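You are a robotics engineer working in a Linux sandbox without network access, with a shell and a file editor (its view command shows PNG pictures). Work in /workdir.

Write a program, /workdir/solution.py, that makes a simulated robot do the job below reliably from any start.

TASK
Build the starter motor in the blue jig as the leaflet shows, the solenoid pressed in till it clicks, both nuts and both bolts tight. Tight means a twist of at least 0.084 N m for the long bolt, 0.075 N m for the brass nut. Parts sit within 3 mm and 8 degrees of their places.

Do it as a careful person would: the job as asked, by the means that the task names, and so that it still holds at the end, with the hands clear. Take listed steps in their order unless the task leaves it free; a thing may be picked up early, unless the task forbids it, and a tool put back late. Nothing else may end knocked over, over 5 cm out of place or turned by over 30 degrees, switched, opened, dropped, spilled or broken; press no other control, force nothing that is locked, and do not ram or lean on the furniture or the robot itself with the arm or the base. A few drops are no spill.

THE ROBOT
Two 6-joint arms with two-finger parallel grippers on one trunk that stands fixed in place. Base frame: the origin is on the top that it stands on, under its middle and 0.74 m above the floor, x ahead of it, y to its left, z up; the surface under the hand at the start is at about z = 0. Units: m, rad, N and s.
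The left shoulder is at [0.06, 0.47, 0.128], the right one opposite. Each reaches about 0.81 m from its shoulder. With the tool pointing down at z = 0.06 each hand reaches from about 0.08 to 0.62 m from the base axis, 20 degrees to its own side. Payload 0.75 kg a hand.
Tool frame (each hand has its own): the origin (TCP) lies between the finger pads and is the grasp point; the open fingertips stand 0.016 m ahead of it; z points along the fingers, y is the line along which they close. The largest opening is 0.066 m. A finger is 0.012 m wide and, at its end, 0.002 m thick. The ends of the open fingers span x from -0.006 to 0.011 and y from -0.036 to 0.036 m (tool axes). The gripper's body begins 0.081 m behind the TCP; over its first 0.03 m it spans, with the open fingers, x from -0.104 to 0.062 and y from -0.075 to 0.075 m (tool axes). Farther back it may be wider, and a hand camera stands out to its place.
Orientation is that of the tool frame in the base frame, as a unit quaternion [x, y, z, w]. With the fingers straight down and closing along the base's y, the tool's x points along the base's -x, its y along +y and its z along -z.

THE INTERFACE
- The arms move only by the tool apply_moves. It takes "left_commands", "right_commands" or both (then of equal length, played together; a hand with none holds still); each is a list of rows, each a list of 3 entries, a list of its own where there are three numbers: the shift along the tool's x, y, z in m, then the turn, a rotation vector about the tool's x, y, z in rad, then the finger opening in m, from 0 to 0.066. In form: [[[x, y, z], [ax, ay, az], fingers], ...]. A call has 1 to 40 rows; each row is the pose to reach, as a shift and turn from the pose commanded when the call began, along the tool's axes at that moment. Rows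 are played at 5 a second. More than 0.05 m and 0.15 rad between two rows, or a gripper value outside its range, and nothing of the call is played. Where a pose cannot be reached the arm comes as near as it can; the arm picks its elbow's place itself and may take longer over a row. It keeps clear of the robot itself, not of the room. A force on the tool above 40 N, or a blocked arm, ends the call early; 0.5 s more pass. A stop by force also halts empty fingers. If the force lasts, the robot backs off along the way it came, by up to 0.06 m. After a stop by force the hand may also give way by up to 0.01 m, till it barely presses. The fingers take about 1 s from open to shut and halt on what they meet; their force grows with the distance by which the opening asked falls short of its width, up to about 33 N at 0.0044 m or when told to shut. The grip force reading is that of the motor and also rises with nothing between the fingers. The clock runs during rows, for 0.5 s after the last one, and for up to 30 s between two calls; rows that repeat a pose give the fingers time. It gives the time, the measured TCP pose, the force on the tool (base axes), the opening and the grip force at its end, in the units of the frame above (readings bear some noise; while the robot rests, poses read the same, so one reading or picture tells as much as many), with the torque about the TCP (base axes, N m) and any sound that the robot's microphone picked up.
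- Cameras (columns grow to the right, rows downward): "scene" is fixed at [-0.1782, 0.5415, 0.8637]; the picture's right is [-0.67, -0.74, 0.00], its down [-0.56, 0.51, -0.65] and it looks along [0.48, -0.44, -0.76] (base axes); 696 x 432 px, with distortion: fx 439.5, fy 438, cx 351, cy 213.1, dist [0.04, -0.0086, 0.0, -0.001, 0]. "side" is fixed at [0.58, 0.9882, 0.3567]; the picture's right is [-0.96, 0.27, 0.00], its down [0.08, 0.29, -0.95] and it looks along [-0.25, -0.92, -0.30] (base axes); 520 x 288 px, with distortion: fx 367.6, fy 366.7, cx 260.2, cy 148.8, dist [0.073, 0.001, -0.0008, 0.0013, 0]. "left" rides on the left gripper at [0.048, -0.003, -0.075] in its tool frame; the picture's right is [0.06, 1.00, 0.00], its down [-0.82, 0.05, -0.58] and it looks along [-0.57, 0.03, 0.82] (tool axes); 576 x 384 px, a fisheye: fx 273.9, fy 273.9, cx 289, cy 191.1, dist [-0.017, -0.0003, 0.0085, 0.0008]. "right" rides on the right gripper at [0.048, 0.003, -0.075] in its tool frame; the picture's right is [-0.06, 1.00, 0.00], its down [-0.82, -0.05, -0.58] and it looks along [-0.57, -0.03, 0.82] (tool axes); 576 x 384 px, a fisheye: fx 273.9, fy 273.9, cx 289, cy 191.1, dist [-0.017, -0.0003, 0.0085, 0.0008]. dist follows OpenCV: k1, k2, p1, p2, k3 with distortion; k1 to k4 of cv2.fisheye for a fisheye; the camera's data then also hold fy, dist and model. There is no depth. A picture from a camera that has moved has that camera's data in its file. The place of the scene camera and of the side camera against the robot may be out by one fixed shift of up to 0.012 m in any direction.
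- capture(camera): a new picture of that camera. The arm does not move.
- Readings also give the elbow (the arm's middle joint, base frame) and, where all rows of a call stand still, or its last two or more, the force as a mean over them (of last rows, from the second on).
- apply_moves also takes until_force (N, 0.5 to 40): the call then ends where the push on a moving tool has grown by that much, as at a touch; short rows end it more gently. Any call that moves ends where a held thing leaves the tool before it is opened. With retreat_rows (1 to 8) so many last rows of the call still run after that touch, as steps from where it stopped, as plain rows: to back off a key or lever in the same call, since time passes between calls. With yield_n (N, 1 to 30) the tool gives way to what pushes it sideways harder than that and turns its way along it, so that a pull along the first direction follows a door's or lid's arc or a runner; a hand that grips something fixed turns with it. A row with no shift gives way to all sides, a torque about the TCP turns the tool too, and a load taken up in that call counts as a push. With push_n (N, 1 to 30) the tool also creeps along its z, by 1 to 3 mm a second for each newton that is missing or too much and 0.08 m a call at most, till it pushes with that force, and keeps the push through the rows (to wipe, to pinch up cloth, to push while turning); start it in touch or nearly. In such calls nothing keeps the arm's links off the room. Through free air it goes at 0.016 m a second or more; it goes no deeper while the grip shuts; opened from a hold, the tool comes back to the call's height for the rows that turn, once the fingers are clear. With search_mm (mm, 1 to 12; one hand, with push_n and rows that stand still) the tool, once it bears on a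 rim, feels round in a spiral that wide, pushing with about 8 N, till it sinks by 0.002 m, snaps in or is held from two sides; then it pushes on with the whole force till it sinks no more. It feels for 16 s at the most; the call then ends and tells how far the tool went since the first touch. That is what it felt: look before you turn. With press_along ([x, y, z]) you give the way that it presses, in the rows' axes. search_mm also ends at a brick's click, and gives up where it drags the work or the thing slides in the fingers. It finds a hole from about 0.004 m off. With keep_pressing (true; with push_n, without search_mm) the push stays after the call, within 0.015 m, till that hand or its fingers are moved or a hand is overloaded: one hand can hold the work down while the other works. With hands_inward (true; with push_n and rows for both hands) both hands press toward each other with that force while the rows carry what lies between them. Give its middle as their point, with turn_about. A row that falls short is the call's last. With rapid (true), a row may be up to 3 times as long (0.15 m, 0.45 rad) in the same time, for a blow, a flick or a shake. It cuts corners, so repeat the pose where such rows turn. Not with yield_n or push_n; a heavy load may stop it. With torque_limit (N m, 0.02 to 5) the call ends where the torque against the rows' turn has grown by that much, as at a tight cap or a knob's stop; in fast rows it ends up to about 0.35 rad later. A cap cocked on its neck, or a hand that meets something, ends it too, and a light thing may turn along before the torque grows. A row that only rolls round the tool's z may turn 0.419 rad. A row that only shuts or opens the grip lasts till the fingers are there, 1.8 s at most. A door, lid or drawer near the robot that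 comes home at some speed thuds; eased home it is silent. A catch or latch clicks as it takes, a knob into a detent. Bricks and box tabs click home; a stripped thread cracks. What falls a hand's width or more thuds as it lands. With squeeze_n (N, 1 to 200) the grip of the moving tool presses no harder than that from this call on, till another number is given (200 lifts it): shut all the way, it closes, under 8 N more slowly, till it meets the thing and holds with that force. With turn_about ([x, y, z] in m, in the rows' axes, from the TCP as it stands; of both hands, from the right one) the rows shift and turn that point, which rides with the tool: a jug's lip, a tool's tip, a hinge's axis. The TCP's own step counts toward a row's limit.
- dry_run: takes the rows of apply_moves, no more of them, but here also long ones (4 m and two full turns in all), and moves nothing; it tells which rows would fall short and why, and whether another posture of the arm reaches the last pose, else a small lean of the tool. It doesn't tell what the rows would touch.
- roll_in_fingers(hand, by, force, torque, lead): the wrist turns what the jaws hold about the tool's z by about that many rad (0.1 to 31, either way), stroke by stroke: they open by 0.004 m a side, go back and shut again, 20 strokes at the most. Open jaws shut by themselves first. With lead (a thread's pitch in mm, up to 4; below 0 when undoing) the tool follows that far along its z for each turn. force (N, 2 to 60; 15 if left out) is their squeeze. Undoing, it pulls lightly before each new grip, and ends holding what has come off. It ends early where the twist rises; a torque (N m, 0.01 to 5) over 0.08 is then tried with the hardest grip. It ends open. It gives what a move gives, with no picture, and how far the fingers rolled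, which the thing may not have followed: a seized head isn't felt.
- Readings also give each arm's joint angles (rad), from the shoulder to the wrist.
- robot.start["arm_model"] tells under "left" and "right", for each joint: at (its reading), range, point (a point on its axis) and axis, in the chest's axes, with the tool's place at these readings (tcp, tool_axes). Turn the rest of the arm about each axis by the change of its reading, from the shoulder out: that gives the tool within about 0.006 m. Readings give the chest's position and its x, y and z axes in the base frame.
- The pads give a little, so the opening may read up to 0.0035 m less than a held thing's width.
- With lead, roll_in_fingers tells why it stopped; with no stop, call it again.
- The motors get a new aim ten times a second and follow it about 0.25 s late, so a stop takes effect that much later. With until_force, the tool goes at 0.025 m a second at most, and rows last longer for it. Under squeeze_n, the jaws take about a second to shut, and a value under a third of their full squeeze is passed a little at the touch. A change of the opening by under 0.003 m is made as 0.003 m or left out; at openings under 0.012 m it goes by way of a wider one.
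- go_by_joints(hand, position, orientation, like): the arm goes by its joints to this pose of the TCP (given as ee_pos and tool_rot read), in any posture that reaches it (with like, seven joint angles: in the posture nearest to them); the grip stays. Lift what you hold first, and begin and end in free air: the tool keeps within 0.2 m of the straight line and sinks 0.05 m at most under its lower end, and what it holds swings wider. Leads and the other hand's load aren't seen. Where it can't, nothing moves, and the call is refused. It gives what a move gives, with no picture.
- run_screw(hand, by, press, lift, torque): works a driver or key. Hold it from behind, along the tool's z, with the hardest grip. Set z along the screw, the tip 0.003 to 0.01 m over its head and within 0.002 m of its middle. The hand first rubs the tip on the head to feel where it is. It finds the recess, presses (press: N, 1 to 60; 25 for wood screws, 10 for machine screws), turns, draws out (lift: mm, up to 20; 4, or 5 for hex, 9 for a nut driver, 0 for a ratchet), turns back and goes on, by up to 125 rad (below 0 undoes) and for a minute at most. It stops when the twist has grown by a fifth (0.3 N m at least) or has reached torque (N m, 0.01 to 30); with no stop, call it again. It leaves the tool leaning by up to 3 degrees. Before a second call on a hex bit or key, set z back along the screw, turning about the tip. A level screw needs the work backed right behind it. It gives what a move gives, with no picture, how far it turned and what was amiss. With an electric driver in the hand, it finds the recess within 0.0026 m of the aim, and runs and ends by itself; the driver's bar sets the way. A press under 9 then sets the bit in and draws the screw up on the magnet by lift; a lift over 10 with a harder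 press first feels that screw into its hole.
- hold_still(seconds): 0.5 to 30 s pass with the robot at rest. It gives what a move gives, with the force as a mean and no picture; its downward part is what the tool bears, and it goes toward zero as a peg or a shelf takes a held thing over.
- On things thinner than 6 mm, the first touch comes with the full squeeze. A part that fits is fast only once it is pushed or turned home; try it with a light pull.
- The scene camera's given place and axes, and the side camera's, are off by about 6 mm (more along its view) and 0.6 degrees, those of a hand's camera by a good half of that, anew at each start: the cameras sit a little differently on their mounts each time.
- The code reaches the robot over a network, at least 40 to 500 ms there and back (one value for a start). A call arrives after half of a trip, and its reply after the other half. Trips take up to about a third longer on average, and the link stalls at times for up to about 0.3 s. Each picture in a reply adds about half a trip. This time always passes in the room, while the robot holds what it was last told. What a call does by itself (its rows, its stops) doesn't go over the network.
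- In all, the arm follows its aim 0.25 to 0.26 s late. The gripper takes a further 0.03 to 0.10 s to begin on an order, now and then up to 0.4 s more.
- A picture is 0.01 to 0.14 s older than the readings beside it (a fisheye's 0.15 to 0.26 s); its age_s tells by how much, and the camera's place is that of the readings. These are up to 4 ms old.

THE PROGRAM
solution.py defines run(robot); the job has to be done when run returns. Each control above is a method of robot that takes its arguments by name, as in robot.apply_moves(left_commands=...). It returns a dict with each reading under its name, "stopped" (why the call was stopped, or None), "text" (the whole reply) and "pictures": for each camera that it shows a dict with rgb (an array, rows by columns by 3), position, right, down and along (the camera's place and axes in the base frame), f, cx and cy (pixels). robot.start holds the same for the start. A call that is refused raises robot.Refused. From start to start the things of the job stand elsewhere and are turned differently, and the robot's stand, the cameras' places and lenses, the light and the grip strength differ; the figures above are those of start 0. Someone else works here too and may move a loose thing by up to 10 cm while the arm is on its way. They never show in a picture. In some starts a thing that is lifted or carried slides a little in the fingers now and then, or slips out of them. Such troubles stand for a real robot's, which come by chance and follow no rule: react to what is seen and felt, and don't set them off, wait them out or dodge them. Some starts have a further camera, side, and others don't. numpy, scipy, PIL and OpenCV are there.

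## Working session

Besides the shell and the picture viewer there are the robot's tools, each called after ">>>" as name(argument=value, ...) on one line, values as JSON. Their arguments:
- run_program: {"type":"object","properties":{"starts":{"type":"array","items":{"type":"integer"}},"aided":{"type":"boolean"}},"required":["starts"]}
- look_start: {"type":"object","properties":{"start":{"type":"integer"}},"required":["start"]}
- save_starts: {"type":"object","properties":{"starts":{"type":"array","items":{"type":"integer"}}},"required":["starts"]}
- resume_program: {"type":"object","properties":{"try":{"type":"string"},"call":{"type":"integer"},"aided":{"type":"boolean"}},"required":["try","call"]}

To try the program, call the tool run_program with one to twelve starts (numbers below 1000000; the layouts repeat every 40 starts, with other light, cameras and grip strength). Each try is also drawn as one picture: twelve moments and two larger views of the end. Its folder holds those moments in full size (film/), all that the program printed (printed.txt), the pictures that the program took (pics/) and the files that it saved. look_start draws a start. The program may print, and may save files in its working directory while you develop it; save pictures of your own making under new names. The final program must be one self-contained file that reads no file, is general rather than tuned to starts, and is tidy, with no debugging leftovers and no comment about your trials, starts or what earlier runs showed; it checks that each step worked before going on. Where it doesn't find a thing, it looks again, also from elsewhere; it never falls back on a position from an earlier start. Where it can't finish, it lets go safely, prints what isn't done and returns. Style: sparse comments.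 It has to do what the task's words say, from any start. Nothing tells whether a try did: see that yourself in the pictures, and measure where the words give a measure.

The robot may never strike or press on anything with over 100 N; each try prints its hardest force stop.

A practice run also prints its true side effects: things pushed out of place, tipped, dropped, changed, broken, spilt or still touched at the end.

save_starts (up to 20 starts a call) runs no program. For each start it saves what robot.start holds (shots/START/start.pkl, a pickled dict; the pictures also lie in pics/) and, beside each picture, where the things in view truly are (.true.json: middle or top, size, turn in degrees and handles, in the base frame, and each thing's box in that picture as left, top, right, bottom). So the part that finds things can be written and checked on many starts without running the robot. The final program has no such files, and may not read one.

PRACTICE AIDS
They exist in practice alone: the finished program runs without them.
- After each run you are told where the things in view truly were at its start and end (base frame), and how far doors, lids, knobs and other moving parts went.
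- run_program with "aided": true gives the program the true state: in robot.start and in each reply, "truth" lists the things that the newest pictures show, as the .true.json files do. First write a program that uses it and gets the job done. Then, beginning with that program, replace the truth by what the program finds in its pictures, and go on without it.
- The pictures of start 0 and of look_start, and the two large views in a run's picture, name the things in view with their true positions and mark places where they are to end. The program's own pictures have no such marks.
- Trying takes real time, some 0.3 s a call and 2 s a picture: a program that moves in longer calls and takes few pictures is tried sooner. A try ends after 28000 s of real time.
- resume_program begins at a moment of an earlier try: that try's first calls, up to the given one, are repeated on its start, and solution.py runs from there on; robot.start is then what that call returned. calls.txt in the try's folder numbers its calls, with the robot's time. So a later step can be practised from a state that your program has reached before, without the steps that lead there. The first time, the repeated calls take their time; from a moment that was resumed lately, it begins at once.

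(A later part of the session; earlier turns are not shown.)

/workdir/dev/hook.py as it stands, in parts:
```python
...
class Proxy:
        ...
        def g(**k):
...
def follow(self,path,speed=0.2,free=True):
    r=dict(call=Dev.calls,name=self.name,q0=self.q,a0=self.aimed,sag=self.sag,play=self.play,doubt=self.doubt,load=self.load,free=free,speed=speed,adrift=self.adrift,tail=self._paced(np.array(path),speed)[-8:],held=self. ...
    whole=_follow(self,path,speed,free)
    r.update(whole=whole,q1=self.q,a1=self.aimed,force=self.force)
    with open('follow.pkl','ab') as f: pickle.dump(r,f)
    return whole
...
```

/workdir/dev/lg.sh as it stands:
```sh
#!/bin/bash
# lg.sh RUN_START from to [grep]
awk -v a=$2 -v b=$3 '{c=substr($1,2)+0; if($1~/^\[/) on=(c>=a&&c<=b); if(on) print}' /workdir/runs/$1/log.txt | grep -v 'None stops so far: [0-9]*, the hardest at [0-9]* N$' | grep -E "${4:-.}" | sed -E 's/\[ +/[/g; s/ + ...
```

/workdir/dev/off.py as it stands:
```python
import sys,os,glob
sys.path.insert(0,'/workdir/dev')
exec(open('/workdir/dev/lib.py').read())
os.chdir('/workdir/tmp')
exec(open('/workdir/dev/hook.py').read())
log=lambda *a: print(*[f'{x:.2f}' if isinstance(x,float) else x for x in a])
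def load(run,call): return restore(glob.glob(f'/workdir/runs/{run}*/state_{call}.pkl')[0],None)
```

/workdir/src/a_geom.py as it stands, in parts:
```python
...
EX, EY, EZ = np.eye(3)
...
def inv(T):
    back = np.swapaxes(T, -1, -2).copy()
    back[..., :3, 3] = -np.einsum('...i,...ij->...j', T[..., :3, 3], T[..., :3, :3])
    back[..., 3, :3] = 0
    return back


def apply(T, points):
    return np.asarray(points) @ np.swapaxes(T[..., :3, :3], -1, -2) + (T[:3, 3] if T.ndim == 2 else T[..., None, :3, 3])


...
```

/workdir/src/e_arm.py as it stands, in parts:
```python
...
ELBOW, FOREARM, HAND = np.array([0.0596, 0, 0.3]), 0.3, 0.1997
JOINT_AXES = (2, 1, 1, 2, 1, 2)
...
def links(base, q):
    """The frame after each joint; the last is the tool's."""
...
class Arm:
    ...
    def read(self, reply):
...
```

View /workdir/tmp/o.png

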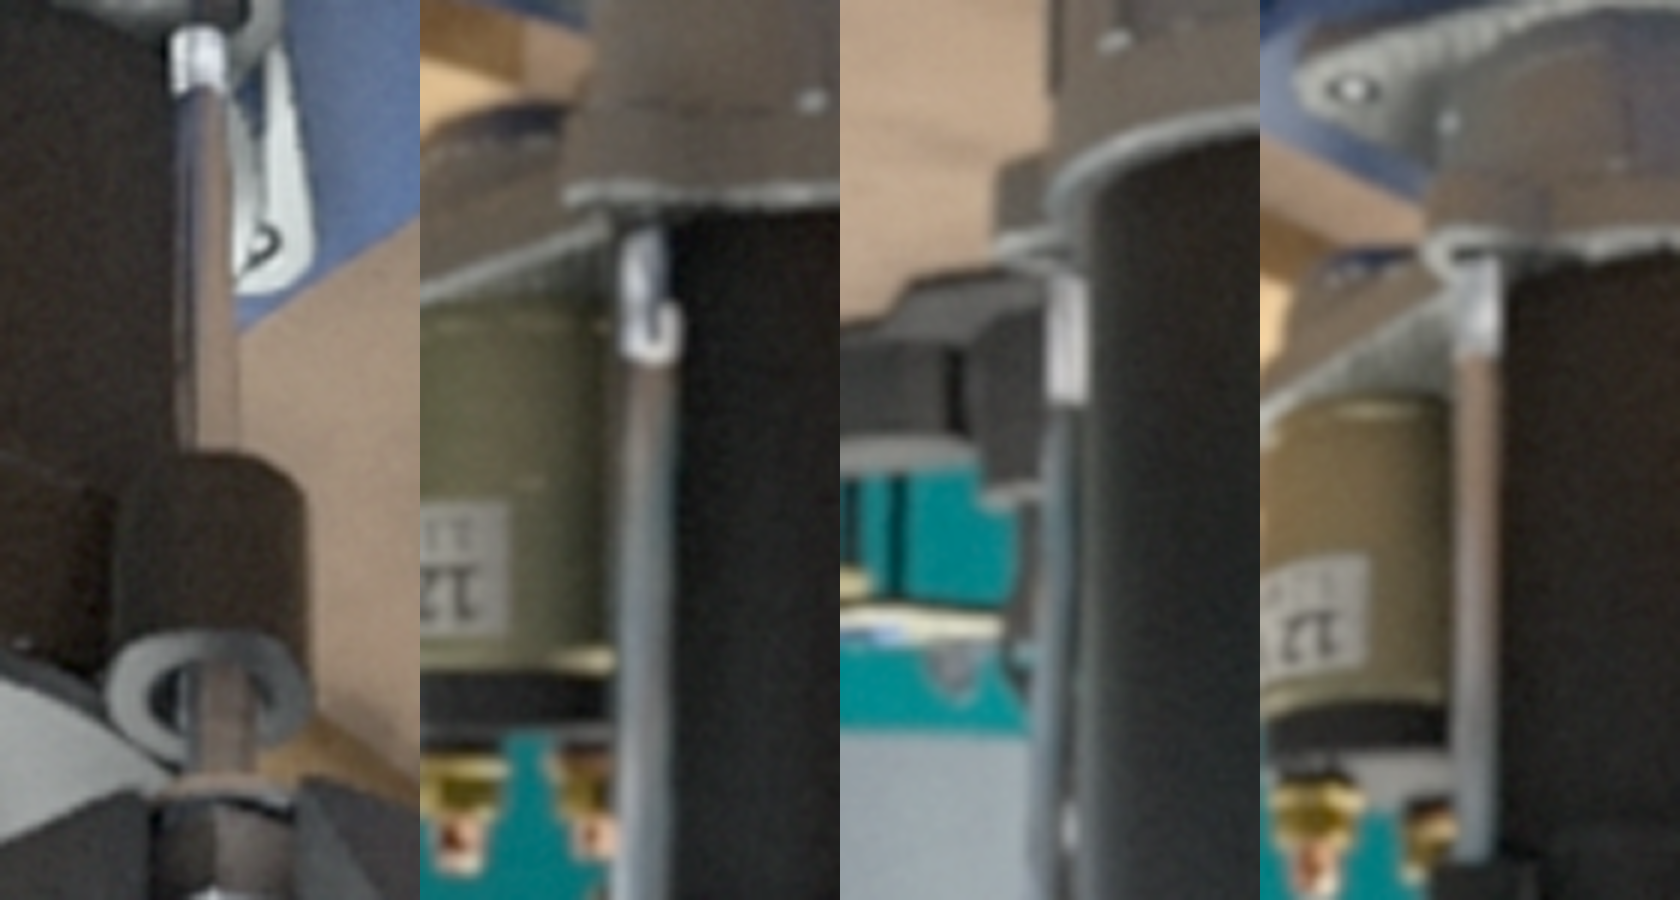

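```bash
cd /workdir; cat src/d_vision.py; sed -n '/^class Shape/,/def resting/p' src/b_solid.py; for r in runs/053* runs/056*; do echo $(basename $r) $(grep "gauge\|CHECKPOINT place bolt\|inspect bolt" $r/log.txt | sed 's/.*CHECKPOINT.*/|/; s/.*gauge//; s/.*inspect bolt.*/i/' | tr '\n' ' '); done 2>/dev/null | tail -9
```

```text
# ---------------------------------------------------------------- pictures and model fitting

class Picture:
    def __init__(self, data):
        self.rgb = np.asarray(data['rgb'], np.uint8)
        self.size = np.array(self.rgb.shape[1::-1])
        self.focal = np.array([data['f'], data.get('fy', data['f'])])
        self.centre = np.array([data['cx'], data['cy']])
        self.dist = np.array(data.get('dist', np.zeros(5)), float)
        self.fisheye = data.get('model') == 'fisheye'
        axes = np.array([data['right'], data['down'], data['along']]).T
        self.given = pose(data['position'], Rotation.from_matrix(axes).as_matrix())
        self.blocked = np.zeros(self.rgb.shape[:2], np.uint8)
        if self.fisheye:
            self.blocked += 1
            cv2.circle(self.blocked, tuple(int(c) for c in self.centre), 280, 0, -1)

    @property
    @functools.lru_cache(5)
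    def slopes(self):
        tone = np.sqrt(cv2.GaussianBlur(self.rgb.astype('f4'), (0, 0), 0.7) + 6) * 20
        tone = cv2.transform(tone, np.array([[0.3, 0.5, 0.2], [0.7, 0, -0.7], [-0.4, 0.8, -0.4]], 'f4'))
        return [cv2.Scharr(tone, -1, *d, scale=1 / 32) for d in ((1, 0), (0, 1))]

    @property
    @functools.lru_cache(8)
    def ridges(self):
        """Edge strength (0 to 255), blurred and sharp, for each of eight directions of the normal."""
        gx, gy = self.slopes
        xx, xy, yy = (np.einsum('ijk,ijk->ij', a, b) for a, b in ((gx, gx), (gx, gy), (gy, gy)))
        maps = np.zeros((2, 8, *xx.shape), np.uint8)
        for i, (c, s) in enumerate(polar(1, 22.5 * i) for i in range(8)):
            across = float(c * c) * xx + float(2 * c * s) * xy + float(s * s) * yy
            g = np.sqrt(np.maximum(2.5 * across - 1.5 * (xx + yy), 0))
            g = (255 * g / (g + 5)).astype(np.uint8)
            maps[:, i] = cv2.GaussianBlur(cv2.dilate(g, None), (0, 0), 1.8), g
        maps[:, :, self.blocked > 0] = maps[:, :, [0, -1]] = maps[:, :, :, [0, -1]] = 40
        return maps

    def strength(self, pixels, normals, sharp):
        """Mean edge strength, 0 to 1, of outlines given as (..., n, 2) pixels."""
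        ways = np.round(np.arctan2(normals[..., 1], normals[..., 0]) * 8 / np.pi).astype(int) % 8
        u, v = (np.clip((pixels[..., a] + 0.5).astype(int), 0, self.size[a] - 1) for a in (0, 1))
        return self.ridges[int(sharp)][ways, v, u].mean(-1) / 255

    def pixels(self, points):
        """Pixels of points given in the camera's frame."""
        x, y, z = np.moveaxis(points, -1, 0)
        k = self.dist
        if self.fisheye:
            r = np.maximum(np.hypot(x, y), 1e-9)
            angle = np.minimum(np.arctan2(r, z), 1.5)
            a2 = angle * angle
            scale = angle * (1 + a2 * (k[0] + a2 * (k[1] + a2 * (k[2] + a2 * k[3])))) / r
            return np.stack([x * scale, y * scale], -1) * self.focal + self.centre
        z = np.maximum(z, 0.4 * np.hypot(x, y) + 1e-9)
        x, y = x / z, y / z
        r2 = np.minimum(x * x + y * y, 1.5)
        scale = 1 + r2 * (k[0] + r2 * (k[1] + r2 * k[4]))
        return np.stack([x * scale + 2 * k[2] * x * y + k[3] * (r2 + 2 * x * x),
                         y * scale + 2 * k[3] * x * y + k[2] * (r2 + 2 * y * y)], -1) * self.focal + self.centre

    def rays(self, pixels):
        """Unit directions of pixels in the camera's frame."""
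        want = flat = (np.asarray(pixels, float) - self.centre) / self.focal
        for _ in range(4):
            r = np.maximum(np.linalg.norm(flat, axis=-1, keepdims=True), 1e-9)
            rays = np.concatenate([flat * np.sin(r) / r, np.cos(r)] if self.fisheye else [flat, r * 0 + 1], -1)
            flat = flat + want - (self.pixels(rays) - self.centre) / self.focal
        return unit(rays)

    def shows(self, pixels):
        inside = ((pixels > 2) & (pixels < self.size - 3)).all(-1)
        u, v = np.moveaxis(np.where(inside[..., None], pixels + 0.5, 0).astype(int), -1, 0)
        return inside & (self.blocked[v, u] == 0)

    def contrast(self, pixels, normals):
        """Strength of the edges that cross the normals at these (n, m, 2) pixels."""
        where = pixels.astype('f4')
        gx, gy = (cv2.remap(g, where, None, cv2.INTER_LINEAR) for g in self.slopes)
        nx, ny = normals.T.astype('f4')[:, :, None, None]
        across, along = gx * nx + gy * ny, gy * nx - gx * ny
        return np.sqrt(np.maximum((across * across - 1.5 * along * along).sum(-1), 0))


def in_sight(picture, shape, M, points, normals, screens):
    """Which surface points of a shape at M (camera frame) the picture shows."""
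    seen = picture.shows(picture.pixels(apply(M, points)))
    lifted = points + normals * shape.cell * 1.1
    for other, N in [(shape, M), *screens]:
        k = np.flatnonzero(seen)
        back = inv(N)
        seen[k] = ~other.hides(apply(back @ M, lifted[k]), back[:3, 3])
    return seen


def outline(picture, shape, M, screens=(), most=400):
    """Indices of the shape's edge samples that should show as edges."""
    eye = inv(M)[:3, 3].astype('f4')
    a, b = np.einsum('fij,ij->fi', shape.faces, eye - shape.points)
    k = np.flatnonzero(np.where(shape.crease, (a > 0) | (b > 0), a * b < 0))
    k = k[picture.shows(picture.pixels(apply(M, shape.points[k])))][:3 * most]
    return k[in_sight(picture, shape, M, shape.points[k], unit(shape.faces[:, k].sum(0)), screens)][:most]


def across_edges(picture, shape, M, k):
    """Pixels of edge samples, the normals there, and how a twist of the shape moves the pixels."""
    points = shape.points[k].astype(float)
    steps = np.r_[np.zeros((1, 3)), np.eye(3) * 1e-5][:, None]
    pixels = picture.pixels(apply(M, points + steps))
    motion = np.moveaxis(pixels[1:] - pixels[0], 0, -1) / 1e-5
    along = unit(np.einsum('npa,na->np', motion, shape.tangents[k]))
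    return pixels[0], along[:, ::-1] * [1, -1], np.concatenate([motion, np.cross(points[:, None], motion)], -1)


class Guess:
    """A pose to be fitted, with its spread (m and rad) about a pivot, along the outer frame's axes."""

    def __init__(self, T, place, angle, pivot=(0, 0, 0)):
        self.T = self.prior = T
        A = adjoint(pose(-apply(T, pivot)) @ T)
        self.weight = A.T @ np.diag(np.r_[np.ones(3) / place, np.ones(3) / angle] ** 2) @ A
        self.spread = np.linalg.inv(self.weight)

    def moved(self):
        return untwist(inv(self.prior) @ self.T)


class Sight:
    """A shape in a picture. Both poses are chains of matrices and guesses, multiplied in order."""

    def __init__(self, picture, camera, shape, place, screens=(), trust=1.0):
        self.picture, self.camera, self.shape, self.place = picture, camera, shape, place
        self.screens, self.trust = screens, trust
        self.k, self.rough, self.aside = np.zeros(0, int), shape.rough, np.zeros(6)

    @staticmethod
    def product(chain):
        T = np.eye(4)
        for link in chain:
            T = T @ (link.T if isinstance(link, Guess) else link)
        return T

    def relative(self):
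        return inv(self.product(self.camera)) @ self.product(self.place) @ twist(self.aside)

    def leeway(self):
        """The covariance of the twist by which a rough shape may seem to lie aside, most of all in depth."""
        shape = self.shape
        ray = shape.middle - inv(self.relative())[:3, 3]
        A = adjoint(pose(shape.middle, between(EZ, unit(ray))[:3, :3]))
        return A @ np.diag(self.rough * np.r_[1, 1, np.array([2.5 * norm(ray), 2, 2, 2]) / shape.radius]) ** 2 @ A.T

    def levers(self):
        """For each guess, the twist of the shape (own frame) per twist of the guess."""
        back = inv(self.product(self.place))
        for chain, sign in ((self.place, 1), (self.camera, -1)):
            for i, link in enumerate(chain):
                if isinstance(link, Guess):
                    yield link, sign * adjoint(back @ self.product(chain[:i + 1]))

    def choose(self):
        view = inv(self.product(self.camera))
        screens = [(shape, view @ self.product(chain)) for shape, chain in self.screens]
        self.k = outline(self.picture, self.shape, self.relative(), screens)

    def search(self, reach):
        """Finds the edges within reach pixels of each sample."""
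        pixels, normals, motion = across_edges(self.picture, self.shape, self.relative(), self.k)
        self.J = np.einsum('np,npa->na', normals, motion)
        steps = np.arange(-reach - 1, reach + 2.0)
        g = self.picture.contrast(pixels[:, None] + steps[:, None] * normals[:, None], normals)
        a, b, c = g[:, :-2], g[:, 1:-1], g[:, 2:]
        peak = (b > a) & (b >= c)
        self.offsets = steps[1:-1] + peak * 0.5 * (a - c) / np.minimum(a - 2 * b + c, -1e-6)
        self.strength = peak * b * b / (b * b + 16) * np.sqrt(b / (b.max(1, keepdims=True) + 1e-6))

    def pull(self, moved, blur):
        gap = self.offsets - moved[:, None]
        w = self.strength * np.exp(-0.5 * (gap / blur) ** 2)
        total = w.sum(1) + 1e-9
        return (w * gap).sum(1) / total, total / (total + 0.25)

    def match(self):
        """The share of the expected edges that are there, 0 to 1."""
        if len(self.k) < 8:
            return 0.0
        self.search(3)
        return float(np.minimum((self.strength * np.exp(-0.5 * (self.offsets / 0.9) ** 2)).sum(1), 1).mean())


def fit(sights, guesses, blurs=(4, 2.5, 1.5, 1, 0.7)):
    """Moves the guesses until the model edges lie on the picture's, from coarse to fine."""
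    slot = {id(g): slice(6 * i, 6 * i + 6) for i, g in enumerate(guesses)}
    n = 6 * len(guesses)
    for stage, blur in enumerate(blurs):
        rows = []
        for s in sights:
            if stage in (0, 2):
                s.choose()
            if len(s.k) >= 8:
                s.search(int(2.5 * blur + 2))
                A = np.zeros((6, n))
                for guess, lever in s.levers():
                    if id(guess) in slot:
                        A[:, slot[id(guess)]] += lever
                rows.append((s, A, s.leeway(), s.aside))
        away = np.concatenate([g.moved() for g in guesses])
        prior = np.zeros((n, n))
        for g in guesses:
            prior[slot[id(g)], slot[id(g)]] = g.weight
        x, H = np.zeros(n), prior
        for _ in range(4):
            H, b, shares = prior.copy(), -prior @ (away + x), []
            for s, A, leeway, before in rows:
                gap, w = s.pull(s.J @ (A @ x + s.aside - before), blur)
                weighted = s.J.T * w * s.trust * min(0.5, 60 / len(w)) / (0.15 + 0.3 * blur * blur)
                stiff = weighted @ s.J
                soften = np.linalg.inv(np.eye(6) + stiff @ leeway)
                shares.append((soften @ (weighted @ gap + stiff @ s.aside), soften @ stiff @ A))
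                H += A.T @ shares[-1][1]
                b += A.T @ shares[-1][0]
            step = np.linalg.solve(H, b)
            x += step
            for (s, _, leeway, _), (pull, stiff) in zip(rows, shares):
                s.aside = leeway @ (pull - stiff @ step)
        spread = np.linalg.inv(H)
        for g in guesses:
            g.T = g.T @ twist(x[slot[id(g)]])
            g.spread = spread[slot[id(g)], slot[id(g)]]


def hunt(sights, guess, draws=3000):
    """Moves a guess to the best of many poses drawn from its spread."""
    root, rows = np.linalg.cholesky(guess.spread), []
    for s in sights:
        levers = [lever for link, lever in s.levers() if link is guess]
        if levers:
            s.choose()
        if levers and len(s.k) >= 8:
            pixels, normals, motion = across_edges(s.picture, s.shape, s.relative(), s.k[:100])
            rows.append((s.picture, pixels.astype('f4'), normals, (motion @ sum(levers) @ root).astype('f4')))
    if not rows:
        return
    rng = np.random.default_rng(0)
    x = rng.normal(0, 1.3, (draws, 6)).astype('f4')
    x[0] = 0
    for size in (0.5, 0.3, 0.15, 0.07, 0):
        score = sum(len(pixels) * picture.strength(pixels + np.tensordot(x, motion, (1, 2)), normals, size < 0.2)
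                    for picture, pixels, normals, motion in rows) / sum(len(row[1]) for row in rows)
        best = x[np.argsort(0.003 * (x * x).sum(1) - score)[:20]]
        x = np.r_[best, best.repeat(draws // 80, 0) + rng.normal(0, size, (draws // 80 * 20, 6))].astype('f4')
    guess.T = guess.T @ twist(root @ best[0])
class Shape:
    """Solids added, or cut away, in order; keeps sampled edges, a skin and a voxel grid.

    The edges of a rough shape (one with teeth, say) may seem to lie that many mm off.
    """

    def __init__(self, solids, step=2.0, cell=1.0, paint=None, rough=0.0):
        self.solids, self.rough = solids, rough * MM
        boxes = np.array([s.box for s in solids if s.stuff])
        low, high = boxes[:, 0].min(0), boxes[:, 1].max(0)
        self.low, self.high, self.cell = low * MM, high * MM, cell * MM
        self.middle, self.radius = (low + high) / 2 * MM, norm(high - low) / 2 * MM
        self._sample_edges(step)
        self._fill_grid(low, high, cell, step)
        if paint:
            self.skin_stuff[paint.holds(*self.skin.T / MM)] = paint.stuff

    def _holds(self, points):
        inside = np.zeros(len(points), bool)
        for s in self.solids:
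            near = np.flatnonzero(((points > s.box[0]) & (points < s.box[1])).all(1))
            inside[near[s.holds(*points[near].T)]] = s.stuff != CUT
        return inside

    def _sample_edges(self, step):
        P, T, A, B = (np.concatenate(x) for x in zip(*(e for s in self.solids for e in s.edges(step))))
        dot = (A * B).sum(1)
        crease = dot < np.cos(32 * DEG)
        signs = np.array([(1, 1), (1, -1), (-1, 1), (-1, -1)])
        filled = []
        for a, b in signs:
            way = unit((a - b * dot)[:, None] * A + (b - a * dot)[:, None] * B)
            filled.append(self._holds(P + 0.3 * way))
        filled = np.array(filled).T
        count = filled.sum(1)
        facing = np.where((count == 1)[:, None], -signs[filled.argmax(1)], signs[filled.argmin(1)])
        facing[~crease] = 1
        keep = np.where(crease, count % 2 == 1, filled[:, 3] & ~filled[:, 0])
        _, first = np.unique(np.c_[P / 0.3, np.abs(T) * 2].round()[keep], axis=0, return_index=True)
        keep = np.flatnonzero(keep)[np.random.default_rng(0).permutation(first)]
        self.points, self.tangents = (P[keep] * MM).astype('f4'), T[keep].astype('f4')
        self.faces = np.array([A * facing[:, :1], B * facing[:, 1:]], 'f4')[:, keep]
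        self.crease = crease[keep]

    def _fill_grid(self, low, high, cell, step):
        axes = [np.arange(a - 1.5 * cell + 0.01, b + 2 * cell, cell) for a, b in zip(low, high)]
        self.origin = np.array([a[0] for a in axes]) * MM
        self.grid = np.zeros([len(a) for a in axes], np.uint8)
        for s in self.solids:
            part = tuple(slice(*np.searchsorted(a, span)) for a, span in zip(axes, s.box.T))
            inside = s.holds(*np.ix_(*(a[k] for a, k in zip(axes, part))))
            self.grid[part][np.broadcast_to(inside, self.grid[part].shape)] = s.stuff
        full = self.grid > 0
        self.centre = self.origin + np.array(ndimage.center_of_mass(full)) * self.cell
        cells = np.argwhere(full & ~ndimage.binary_erosion(full))
        self.surface = cKDTree(self.origin + cells * self.cell)
        cells = cells[np.random.default_rng(0).permutation(len(cells))]
        cells = cells[np.sort(np.unique((cells * cell / step / 1.25).astype(int), axis=0, return_index=True)[1])]
        around = np.argwhere(np.ones((3, 3, 3))) - 1
        self.skin_normals = unit(-sum(full[tuple((cells + k).T)][:, None] * k for k in around))
        self.skin_stuff = self.grid[tuple(cells.T)]
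        self.skin = self.origin + (cells + 0.5 * self.skin_normals) * self.cell

    def resting(self, up):
056_start128 | 4.65 4.24 3.26 4.84 0.36 i | 0.08 i
056_start129 | 3.63 3.52 3.49 4.74 -0.96 i | -0.86 i
056_start132 | -1.82 i | 2.91 -2.05 i
056_start144 | 4.43 3.80 3.44 4.82 5.87 -1.11 i | 0.83 i
056_start146
056_start147 | 0.99 i | 4.21 5.10 4.22 4.60 4.20 7.63 3.37 3.93
056_start148 | 3.74 2.90 3.12 2.09 0.61 i | -3.22 i
056_start157 | 4.17 2.78 0.08 i | -2.05 i
056_start158
```

```bash
cd /workdir; cat > dev/f1.py <<'EOF'
exec(open('/workdir/dev/off.py').read())
np.set_printoptions(precision=2,suppress=True,linewidth=170)
def loadf(pat):
    R=[]
    for d in sorted(glob.glob(f'/workdir/runs/{pat}*')):
        f=open(d+'/follow.pkl','rb')
        while True:
            try: r=pickle.load(f); r['run']=d[-3:]; R.append(r)
            except EOFError: break
    return [r for r in R if r['call']<1700]
def torques(q):
    """gravity torque features per joint for point masses: upper mid, elbow, wrist, hand, tcp, tcp x-offset"""
    fr=links(np.eye(4),q); pts=[(2,apply(fr[1],ELBOW)),(3,apply(fr[2],FOREARM*EZ)),(5,fr[5][:3,3]),(6,fr[5][:3,3]+0.1*fr[5][:3,0])]
    out=np.zeros((len(pts),6))
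    for i,(n,p) in enumerate(pts):
        for j in range(n): out[i,j]=np.cross(p-fr[j][:3,3],EZ)@fr[j][:3,JOINT_AXES[j]]
    return out
EOF
cat > tmp/q.py <<'EOF'
exec(open('/workdir/dev/f1.py').read())
R=[r for r in loadf('056') if r['whole'] and r['free'] and not r['adrift']]
print(len(R))
G=np.array([torques(r['q1']) for r in R]); E=np.array([r['a1']-r['q1'] for r in R])*1000
mv=np.array([r['q1']-r['q0'] for r in R]); tail=np.array([r['tail'][-1]-r['tail'][max(0,len(r['tail'])-5)] for r in R]); load=np.array([r['load'] for r in R])
key=np.array([r['run']+r['name'][0] for r in R])
for j in range(6):
    k=(np.abs(mv[:,j])>0.01)&(np.abs(tail[:,j])>0.004)&(mv[:,j]*tail[:,j]>0)
    s=np.sign(tail[k,j]); g=G[k,:,j]; L=load[k]*G[k,2,j]
    X=np.c_[np.ones(k.sum()),s,g,L,s[:,None]*np.abs(g[:,2:3]),s*np.abs(L),s*np.minimum(np.abs(tail[k,j]),0.1)]
    c=np.linalg.lstsq(X,E[k,j],rcond=1e-6)[0]; res=E[k,j]-X@c
    base=E[k,j]-np.c_[X[:,:2],L]@np.linalg.lstsq(np.c_[X[:,:2],L],E[k,j],rcond=None)[0]
    print('joint',j,k.sum(),c,'rms',res.std().round(2),'base',base.std().round(2))
    rr=[];cs=[]
    for u in np.unique(key):
        m=key[k]==u
        if m.sum()>30:
            c=np.linalg.lstsq(X[m],E[k,j][m],rcond=1e-6)[0]; rr+=list(E[k,j][m]-X[m]@c); cs.append(c)
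    print('   per arm rms',np.std(rr).round(2),'median abs',np.median(np.abs(rr)).round(2),'sd of coef',np.std(cs,0))
EOF
python3 tmp/q.py
```

```text
5854
joint 0 2000 [0.   2.35 0.   0.   0.   0.   0.   0.   0.   5.32] rms 3.24 base 3.24
   per arm rms 3.11 median abs 1.59 sd of coef [0.64 0.76 0.   0.   0.   0.   0.   0.   0.   9.1 ]
joint 1 2544 [-2.02  1.17 23.91  5.84 26.86 -6.56  5.36 24.16  1.91  1.86] rms 4.9 base 7.73
   per arm rms 4.3 median abs 2.24 sd of coef [11.67  2.13 38.19 35.84 16.65 11.1   1.96  4.64  1.09 10.18]
joint 2 3273 [-1.13  4.66  0.   21.7  -8.78 11.69  4.9   1.76  1.19 28.83] rms 6.31 base 6.47
   per arm rms 5.52 median abs 3.17 sd of coef [10.84  4.02  0.   40.15 35.55 22.32  3.1  14.11  1.51 20.98]
joint 3 2154 [ 0.18  1.61  0.    0.   49.09 -8.73 16.88 -2.64  1.77 25.1 ] rms 4.4 base 5.39
   per arm rms 3.98 median abs 2.26 sd of coef [ 1.54  0.92  0.    0.   15.98 10.21 20.79 10.82 20.42 14.44]
joint 4 3222 [ -0.21   1.35   0.    -0.    31.56 -12.89   8.65   1.37   2.22  29.89] rms 4.93 base 5.19
   per arm rms 4.48 median abs 2.65 sd of coef [ 1.33  0.85  0.    0.   25.03 14.61 46.45 12.55 15.11 16.16]
joint 5 2499 [ -0.25   1.23  -0.     0.     0.   -55.61   0.     0.     0.    28.91] rms 5.36 base 5.5
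   per arm rms 5.14 median abs 2.91 sd of coef [ 1.25  0.7   0.    0.    0.   82.76  0.    0.    0.   10.72]
```

```bash
cd /workdir; cat > tmp/q.py <<'EOF'
exec(open('/workdir/dev/f1.py').read())
np.set_printoptions(precision=1,suppress=True,linewidth=200,formatter={'float':lambda x:f'{x:5.1f}'})
R=[r for r in loadf('056_start144') if r['held']=='bolt' and 1335<r['call']<1410]
print(R[0]['q0'],R[0]['play']*1000)
for r in R:
    def foot(q): T=links(np.eye(4),q)[-1]; return T[:3,3]-0.13*EZ if 0 else apply(T,G)
    if r is R[0]: T=links(np.eye(4),r['q1'])[-1]; G=apply(inv(T),T[:3,3]-0.13*EZ)
    g=r['tail'][-1]
    print(r['call'],int(r['free']),'want',(g-r['q0'])*1000,'got',(r['q1']-r['q0'])*1000,'e',(r['a1']-r['q1'])*1000,'foot want',(foot(g)-foot(r['q0']))*1000,'miss',(foot(r['q1'])-foot(g))*1000)
EOF
python3 tmp/q.py; W=150 dev/lg.sh 056_start144 1335 1410 | grep "gate\|lower\|gauge\|pressed" | cut -c1-100
```

```text
[  0.7   0.1   1.3   0.4   1.3   2.6] [  2.6  11.5   7.9   2.8   3.9   2.1]
1336 0 want [  0.3  -9.2  54.2   7.7 -46.2 -12.7] got [ -0.2  -8.6  49.8   4.9 -41.3 -14.0] e [  2.5 -27.9   3.8   9.7  -9.5  -1.0] foot want [ -0.2   1.1 -11.9] miss [  0.5  -0.9   0.8]
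1337 0 want [  0.3  -4.7  39.7   7.2 -34.2 -10.3] got [  0.4  -3.3  32.8   4.2 -26.0 -12.0] e [  2.0 -28.8   6.4  10.0 -12.8  -0.5] foot want [ -0.5   0.9  -9.7] miss [  0.2  -0.9   1.1]
1338 0 want [ -0.2  -4.6  40.9   7.9 -37.1 -10.0] got [  0.5  -3.2  36.9   5.2 -33.4 -10.0] e [  1.2 -28.8   3.4   9.7  -8.3  -2.3] foot want [ -0.1   0.9 -10.0] miss [  0.2  -0.3   0.4]
1339 0 want [ -0.9  -3.7  39.4   8.5 -34.8 -13.0] got [ -1.4  -5.4  40.3   5.2 -32.6 -16.0] e [ -1.7 -25.7  -1.4  10.2  -6.8   0.8] foot want [ -0.1   0.3 -10.0] miss [  0.3  -1.5   0.0]
1340 0 want [  0.3   0.5  34.3   9.7 -33.9 -10.7] got [ -2.2   2.9  35.2  15.9 -34.4 -17.0] e [  1.2  -6.8  -1.4   0.7  -4.1   4.1] foot want [ -0.3   1.4 -10.1] miss [  0.1   0.4  -1.0]
1341 0 want [  2.2  -2.4  32.8   0.7 -30.9  -7.8] got [  1.0  -4.7  36.6   4.7 -33.9 -11.0] e [  4.2 -25.0  -4.4   2.9  -1.6   1.0] foot want [  0.0  -0.5  -9.0] miss [ -0.2   0.2   0.1]
1347 1 want [  0.1 -11.4  23.3   7.8 -32.0  -8.6] got [ -1.1 -10.0  22.2  11.3 -27.8 -16.0] e [  3.1 -28.8   0.6   3.4  -8.8   5.2] foot want [  1.9   2.3  -0.4] miss [ -0.5  -0.2  -0.4]
1352 1 want [  4.5   5.0 -18.5 -21.9  23.5  24.9] got [  3.7   1.1 -11.4 -23.2  17.8  32.0] e [  3.8  -0.9 -23.0   1.2   7.6  -2.7] foot want [ -1.0  -3.2   1.3] miss [ -0.1  -0.9  -0.5]
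1353 1 want [  0.8   3.9  -7.1   1.3   5.7  -7.1] got [  0.7   5.0  -9.3  -0.1   8.7  -4.0] e [  3.4  -4.8 -16.0   7.2   0.8  -4.0] foot want [  0.1   0.9   0.5] miss [ -0.2  -0.3   0.0]
1358 1 want [ -7.0  -8.2  24.6  29.3 -31.8 -25.9] got [ -6.0  -8.7  26.5  28.4 -33.4 -26.0] e [ -3.0 -26.6  -3.2   7.2  -4.1  -1.5] foot want [  1.3   4.1  -0.9] miss [ -0.2  -0.0  -0.4]
1359 0 want [ -0.9   1.9  19.7   6.6 -19.7 -10.3] got [ -2.3   0.3  10.2  13.5 -21.1  -9.0] e [ -0.7  -2.4   7.8  -0.4  -3.8  -2.9] foot want [  0.3   0.1  -6.5] miss [  1.7   3.2   5.2]
1362 0 want [ -4.8 -12.7   7.3  13.3  -7.8 -12.3] got [ -2.2 -12.7   3.6   9.0  -5.0  -7.0] e [ -4.8 -27.0   1.9  10.8  -8.1  -7.0] foot want [  0.7   1.0   5.0] miss [ -0.5   0.3   0.9]
1367 1 want [ -6.9 -13.5  39.1  34.3 -42.7 -46.6] got [ -4.8 -10.5  31.1  28.1 -34.7 -38.0] e [ -4.3 -30.0   6.2  12.8 -13.2 -10.3] foot want [  2.1   3.0  -2.5] miss [ -0.6  -0.1   0.5]
1372 1 want [ -8.8 -15.0  27.2  29.3 -27.1 -40.8] got [ -6.0 -13.8  24.5  29.2 -25.7 -42.0] e [ -5.4 -29.1   3.1   8.4  -8.9  -2.9] foot want [  2.2   1.3   1.3] miss [ -0.7   1.1   0.4]
1373 1 want [ -2.7  -1.2   2.7   0.1  -1.4   1.2] got [ -1.3  -0.9   2.1   2.2  -2.3   0.0] e [ -4.8 -28.4   1.8   5.1  -7.0   1.1] foot want [  0.7  -1.1  -0.4] miss [ -0.5   1.1   0.4]
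1374 1 want [ -1.5  -0.3   0.6  -2.1   0.8   1.2] got [ -2.7  -2.1   6.5  -0.1  -2.4   0.0] e [ -2.4 -21.7  -4.6   0.4   4.9   1.3] foot want [  0.5  -1.1  -0.4] miss [ -0.2  -0.7  -1.1]
1375 1 want [  1.2   1.8  -5.9  -1.9   3.2   1.2] got [  0.1   0.6  -6.5  -7.0   7.8   4.0] e [  3.2  -3.5 -16.4   7.1  -2.3  -2.4] foot want [  0.2   0.7   1.1] miss [  0.1  -1.9  -0.0]
1376 0 want [  1.3   3.7  25.8  15.0 -29.2 -18.7] got [  0.2   2.0  21.4  25.0 -28.5 -23.0] e [  3.3  -2.8   4.8  -1.1  -8.6   0.5] foot want [ -0.0   2.0  -8.4] miss [ -0.0   2.4   3.5]
1377 0 want [  1.2   3.5  18.9  -3.7 -15.2  -5.4] got [  3.1  -1.8   7.7   5.0 -21.3  -4.0] e [  0.4   0.7  11.6  -5.9  -1.8  -5.2] foot want [  0.1  -2.4  -8.5] miss [  2.0   5.5   8.7]
1380 0 want [ -4.9  10.7 -43.4 -21.3  59.7  33.6] got [ -5.0   9.7 -41.8 -17.8  58.0  25.0] e [ -3.1  -3.5 -18.6  -0.6   3.1   8.4] foot want [ -2.7  -4.7   5.0] miss [  0.1   0.5   0.3]
1385 1 want [ -9.8 -19.1  46.1  46.3 -45.8 -59.1] got [ -8.3 -22.7  50.6  47.0 -54.4 -59.0] e [ -4.7 -24.3  -4.2   8.3   0.7  -3.9] foot want [  2.1   2.5  -1.0] miss [  0.6   0.8   0.8]
1386 1 want [ -1.5   3.6  -4.6  -0.7   8.6  -0.1] got [ -1.5   0.4   0.5   2.0   2.2  -4.0] e [ -3.5  -0.6 -22.8   0.1   9.5   0.8] foot want [ -0.6  -0.8  -0.8] miss [  0.4   0.3   0.4]
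1391 1 want [  4.2  -6.7  13.1  -3.1 -16.8   9.3] got [  3.0  -4.7  10.0  -5.0 -14.1   5.0] e [  3.0 -28.3   1.1   4.2  -7.1   4.2] foot want [ -0.3   0.2  -0.8] miss [  1.1  -0.5  -0.1]
1392 1 want [  1.1  -2.0   3.1   1.9  -2.7   4.3] got [  0.8  -3.3   4.7   1.5  -6.9   7.0] e [  2.4 -25.3  -2.9   8.9  -0.8  -1.8] foot want [ -1.1   0.5   0.1] miss [  0.7   0.0   0.3]
1393 1 want [  0.3   1.3  -1.6   0.4   4.2  -2.7] got [  0.1   0.2  -1.7   1.4   6.6  -5.0] e [  1.3  -2.2 -18.7   6.4   2.8  -1.3] foot want [ -0.7  -0.0  -0.3] miss [ -0.5  -0.2   0.4]
1394 0 want [  4.0  -2.1  31.7   7.5 -34.7 -10.2] got [  1.6  -6.4  28.1  13.9 -35.2 -12.0] e [  4.5 -21.9   2.0   2.2  -4.2  -1.5] foot want [ -0.0   0.3  -8.2] miss [  1.1   1.3   4.3]
1397 0 want [  1.2   0.8 -17.1  -7.2  12.4  13.9] got [  1.7  -0.4 -14.4 -10.4  13.1  21.0] e [  1.6  -1.9 -21.4   5.8   4.1  -6.3] foot want [  0.2   1.1   5.0] miss [ -1.0  -1.0  -0.9]
1402 1 want [  5.5  28.5 -52.3 -43.1  61.0  40.4] got [  3.1  28.8 -51.3 -37.9  61.3  33.0] e [  4.5  -3.4 -19.7  -2.6   4.5   8.2] foot want [ -2.4  -3.6  -2.1] miss [  0.3   0.0  -0.1]
1407 1 want [  2.0 -14.0  29.6  20.9 -43.2 -28.1] got [  0.9 -13.9  29.8  22.3 -42.1 -28.0] e [  3.8 -26.4  -1.9   6.1  -5.8  -2.0] foot want [  2.5   4.1   0.7] miss [ -0.1  -0.3  -0.1]
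[1335 1912s] lower 71.00 [0.5 -1. 0.5] [6. 6.1 4.7] 12.20
[1336 1913s] lower 59.61 [0.3 -1.1 0.1] [6.4 6. 5. ] 12.20
[1337 1915s] lower 47.74 [0.6 -0.9 0.8] [6.4 4.4 3.8] 12.20
[1338 1916s] lower 38.83 [0.2 -1. 1. ] [4.7 5.8 3. ] 12.20
[1339 1918s] lower 29.91 [0.3 -0.3 0.4] [6.5 5.7 3. ] 12.20
[1340 1919s] lower 20.17 [0.4 -1.5 0. ] [6.1 6.1 2.4] 12.20
[1341 1920s] lower 10.10 [-0. 0.4 -1.1] [-1.4 -1.5 0.2] 12.20
[1342 1922s] lower 0.00 [-0.2 0.2 0.1] [6.4 5.3 2.9] 12.20
[1347 1931s] gate [2.8 -1.2 0.2] [-0.5 -1.1 0.3]
[1352 1936s] gate [-3.3 0. -1.2] [0. 1.1 0.4]
[1358 1943s] gate [4.3 -0.1 0.9] [0.1 -1.5 -0.1]
[1360 1946s] lower 0.00 [1.5 3.5 5.3] [0.2 0.5 7.6] 12.20
[1362 1946s] gauge 4.43
[1367 1951s] gate [3.2 -1.1 2.7] [-0.5 -1.7 -0.6]
[1372 1957s] gate [1.6 -1.8 -1.1] [-0.5 -1.5 -0.5]
[1377 1963s] lower 0.00 [-0.2 2.5 3.4] [0.1 0.6 4.6] 12.20
[1378 1964s] pressed [1.7 5.9 3.7] [3.8 2.2 13.3] 12.20
[1380 1964s] gauge 3.80
[1385 1970s] gate [2.8 -1.3 1.5] [-0.6 -2. -0.5]
[1391 1977s] gate [0.3 0.5 0.7] [-0.1 -0.3 0.6]
[1395 1981s] lower 0.00 [1. 1.4 4.2] [6.4 4.6 3.9] 12.20
[1397 1981s] gauge 3.44
[1402 1987s] gate [-4.2 1.1 1.9] [0.6 2.6 -0.6]
[1407 1992s] gate [4.7 -1.2 -0.5] [-0.9 -1.6 -0. ]
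```

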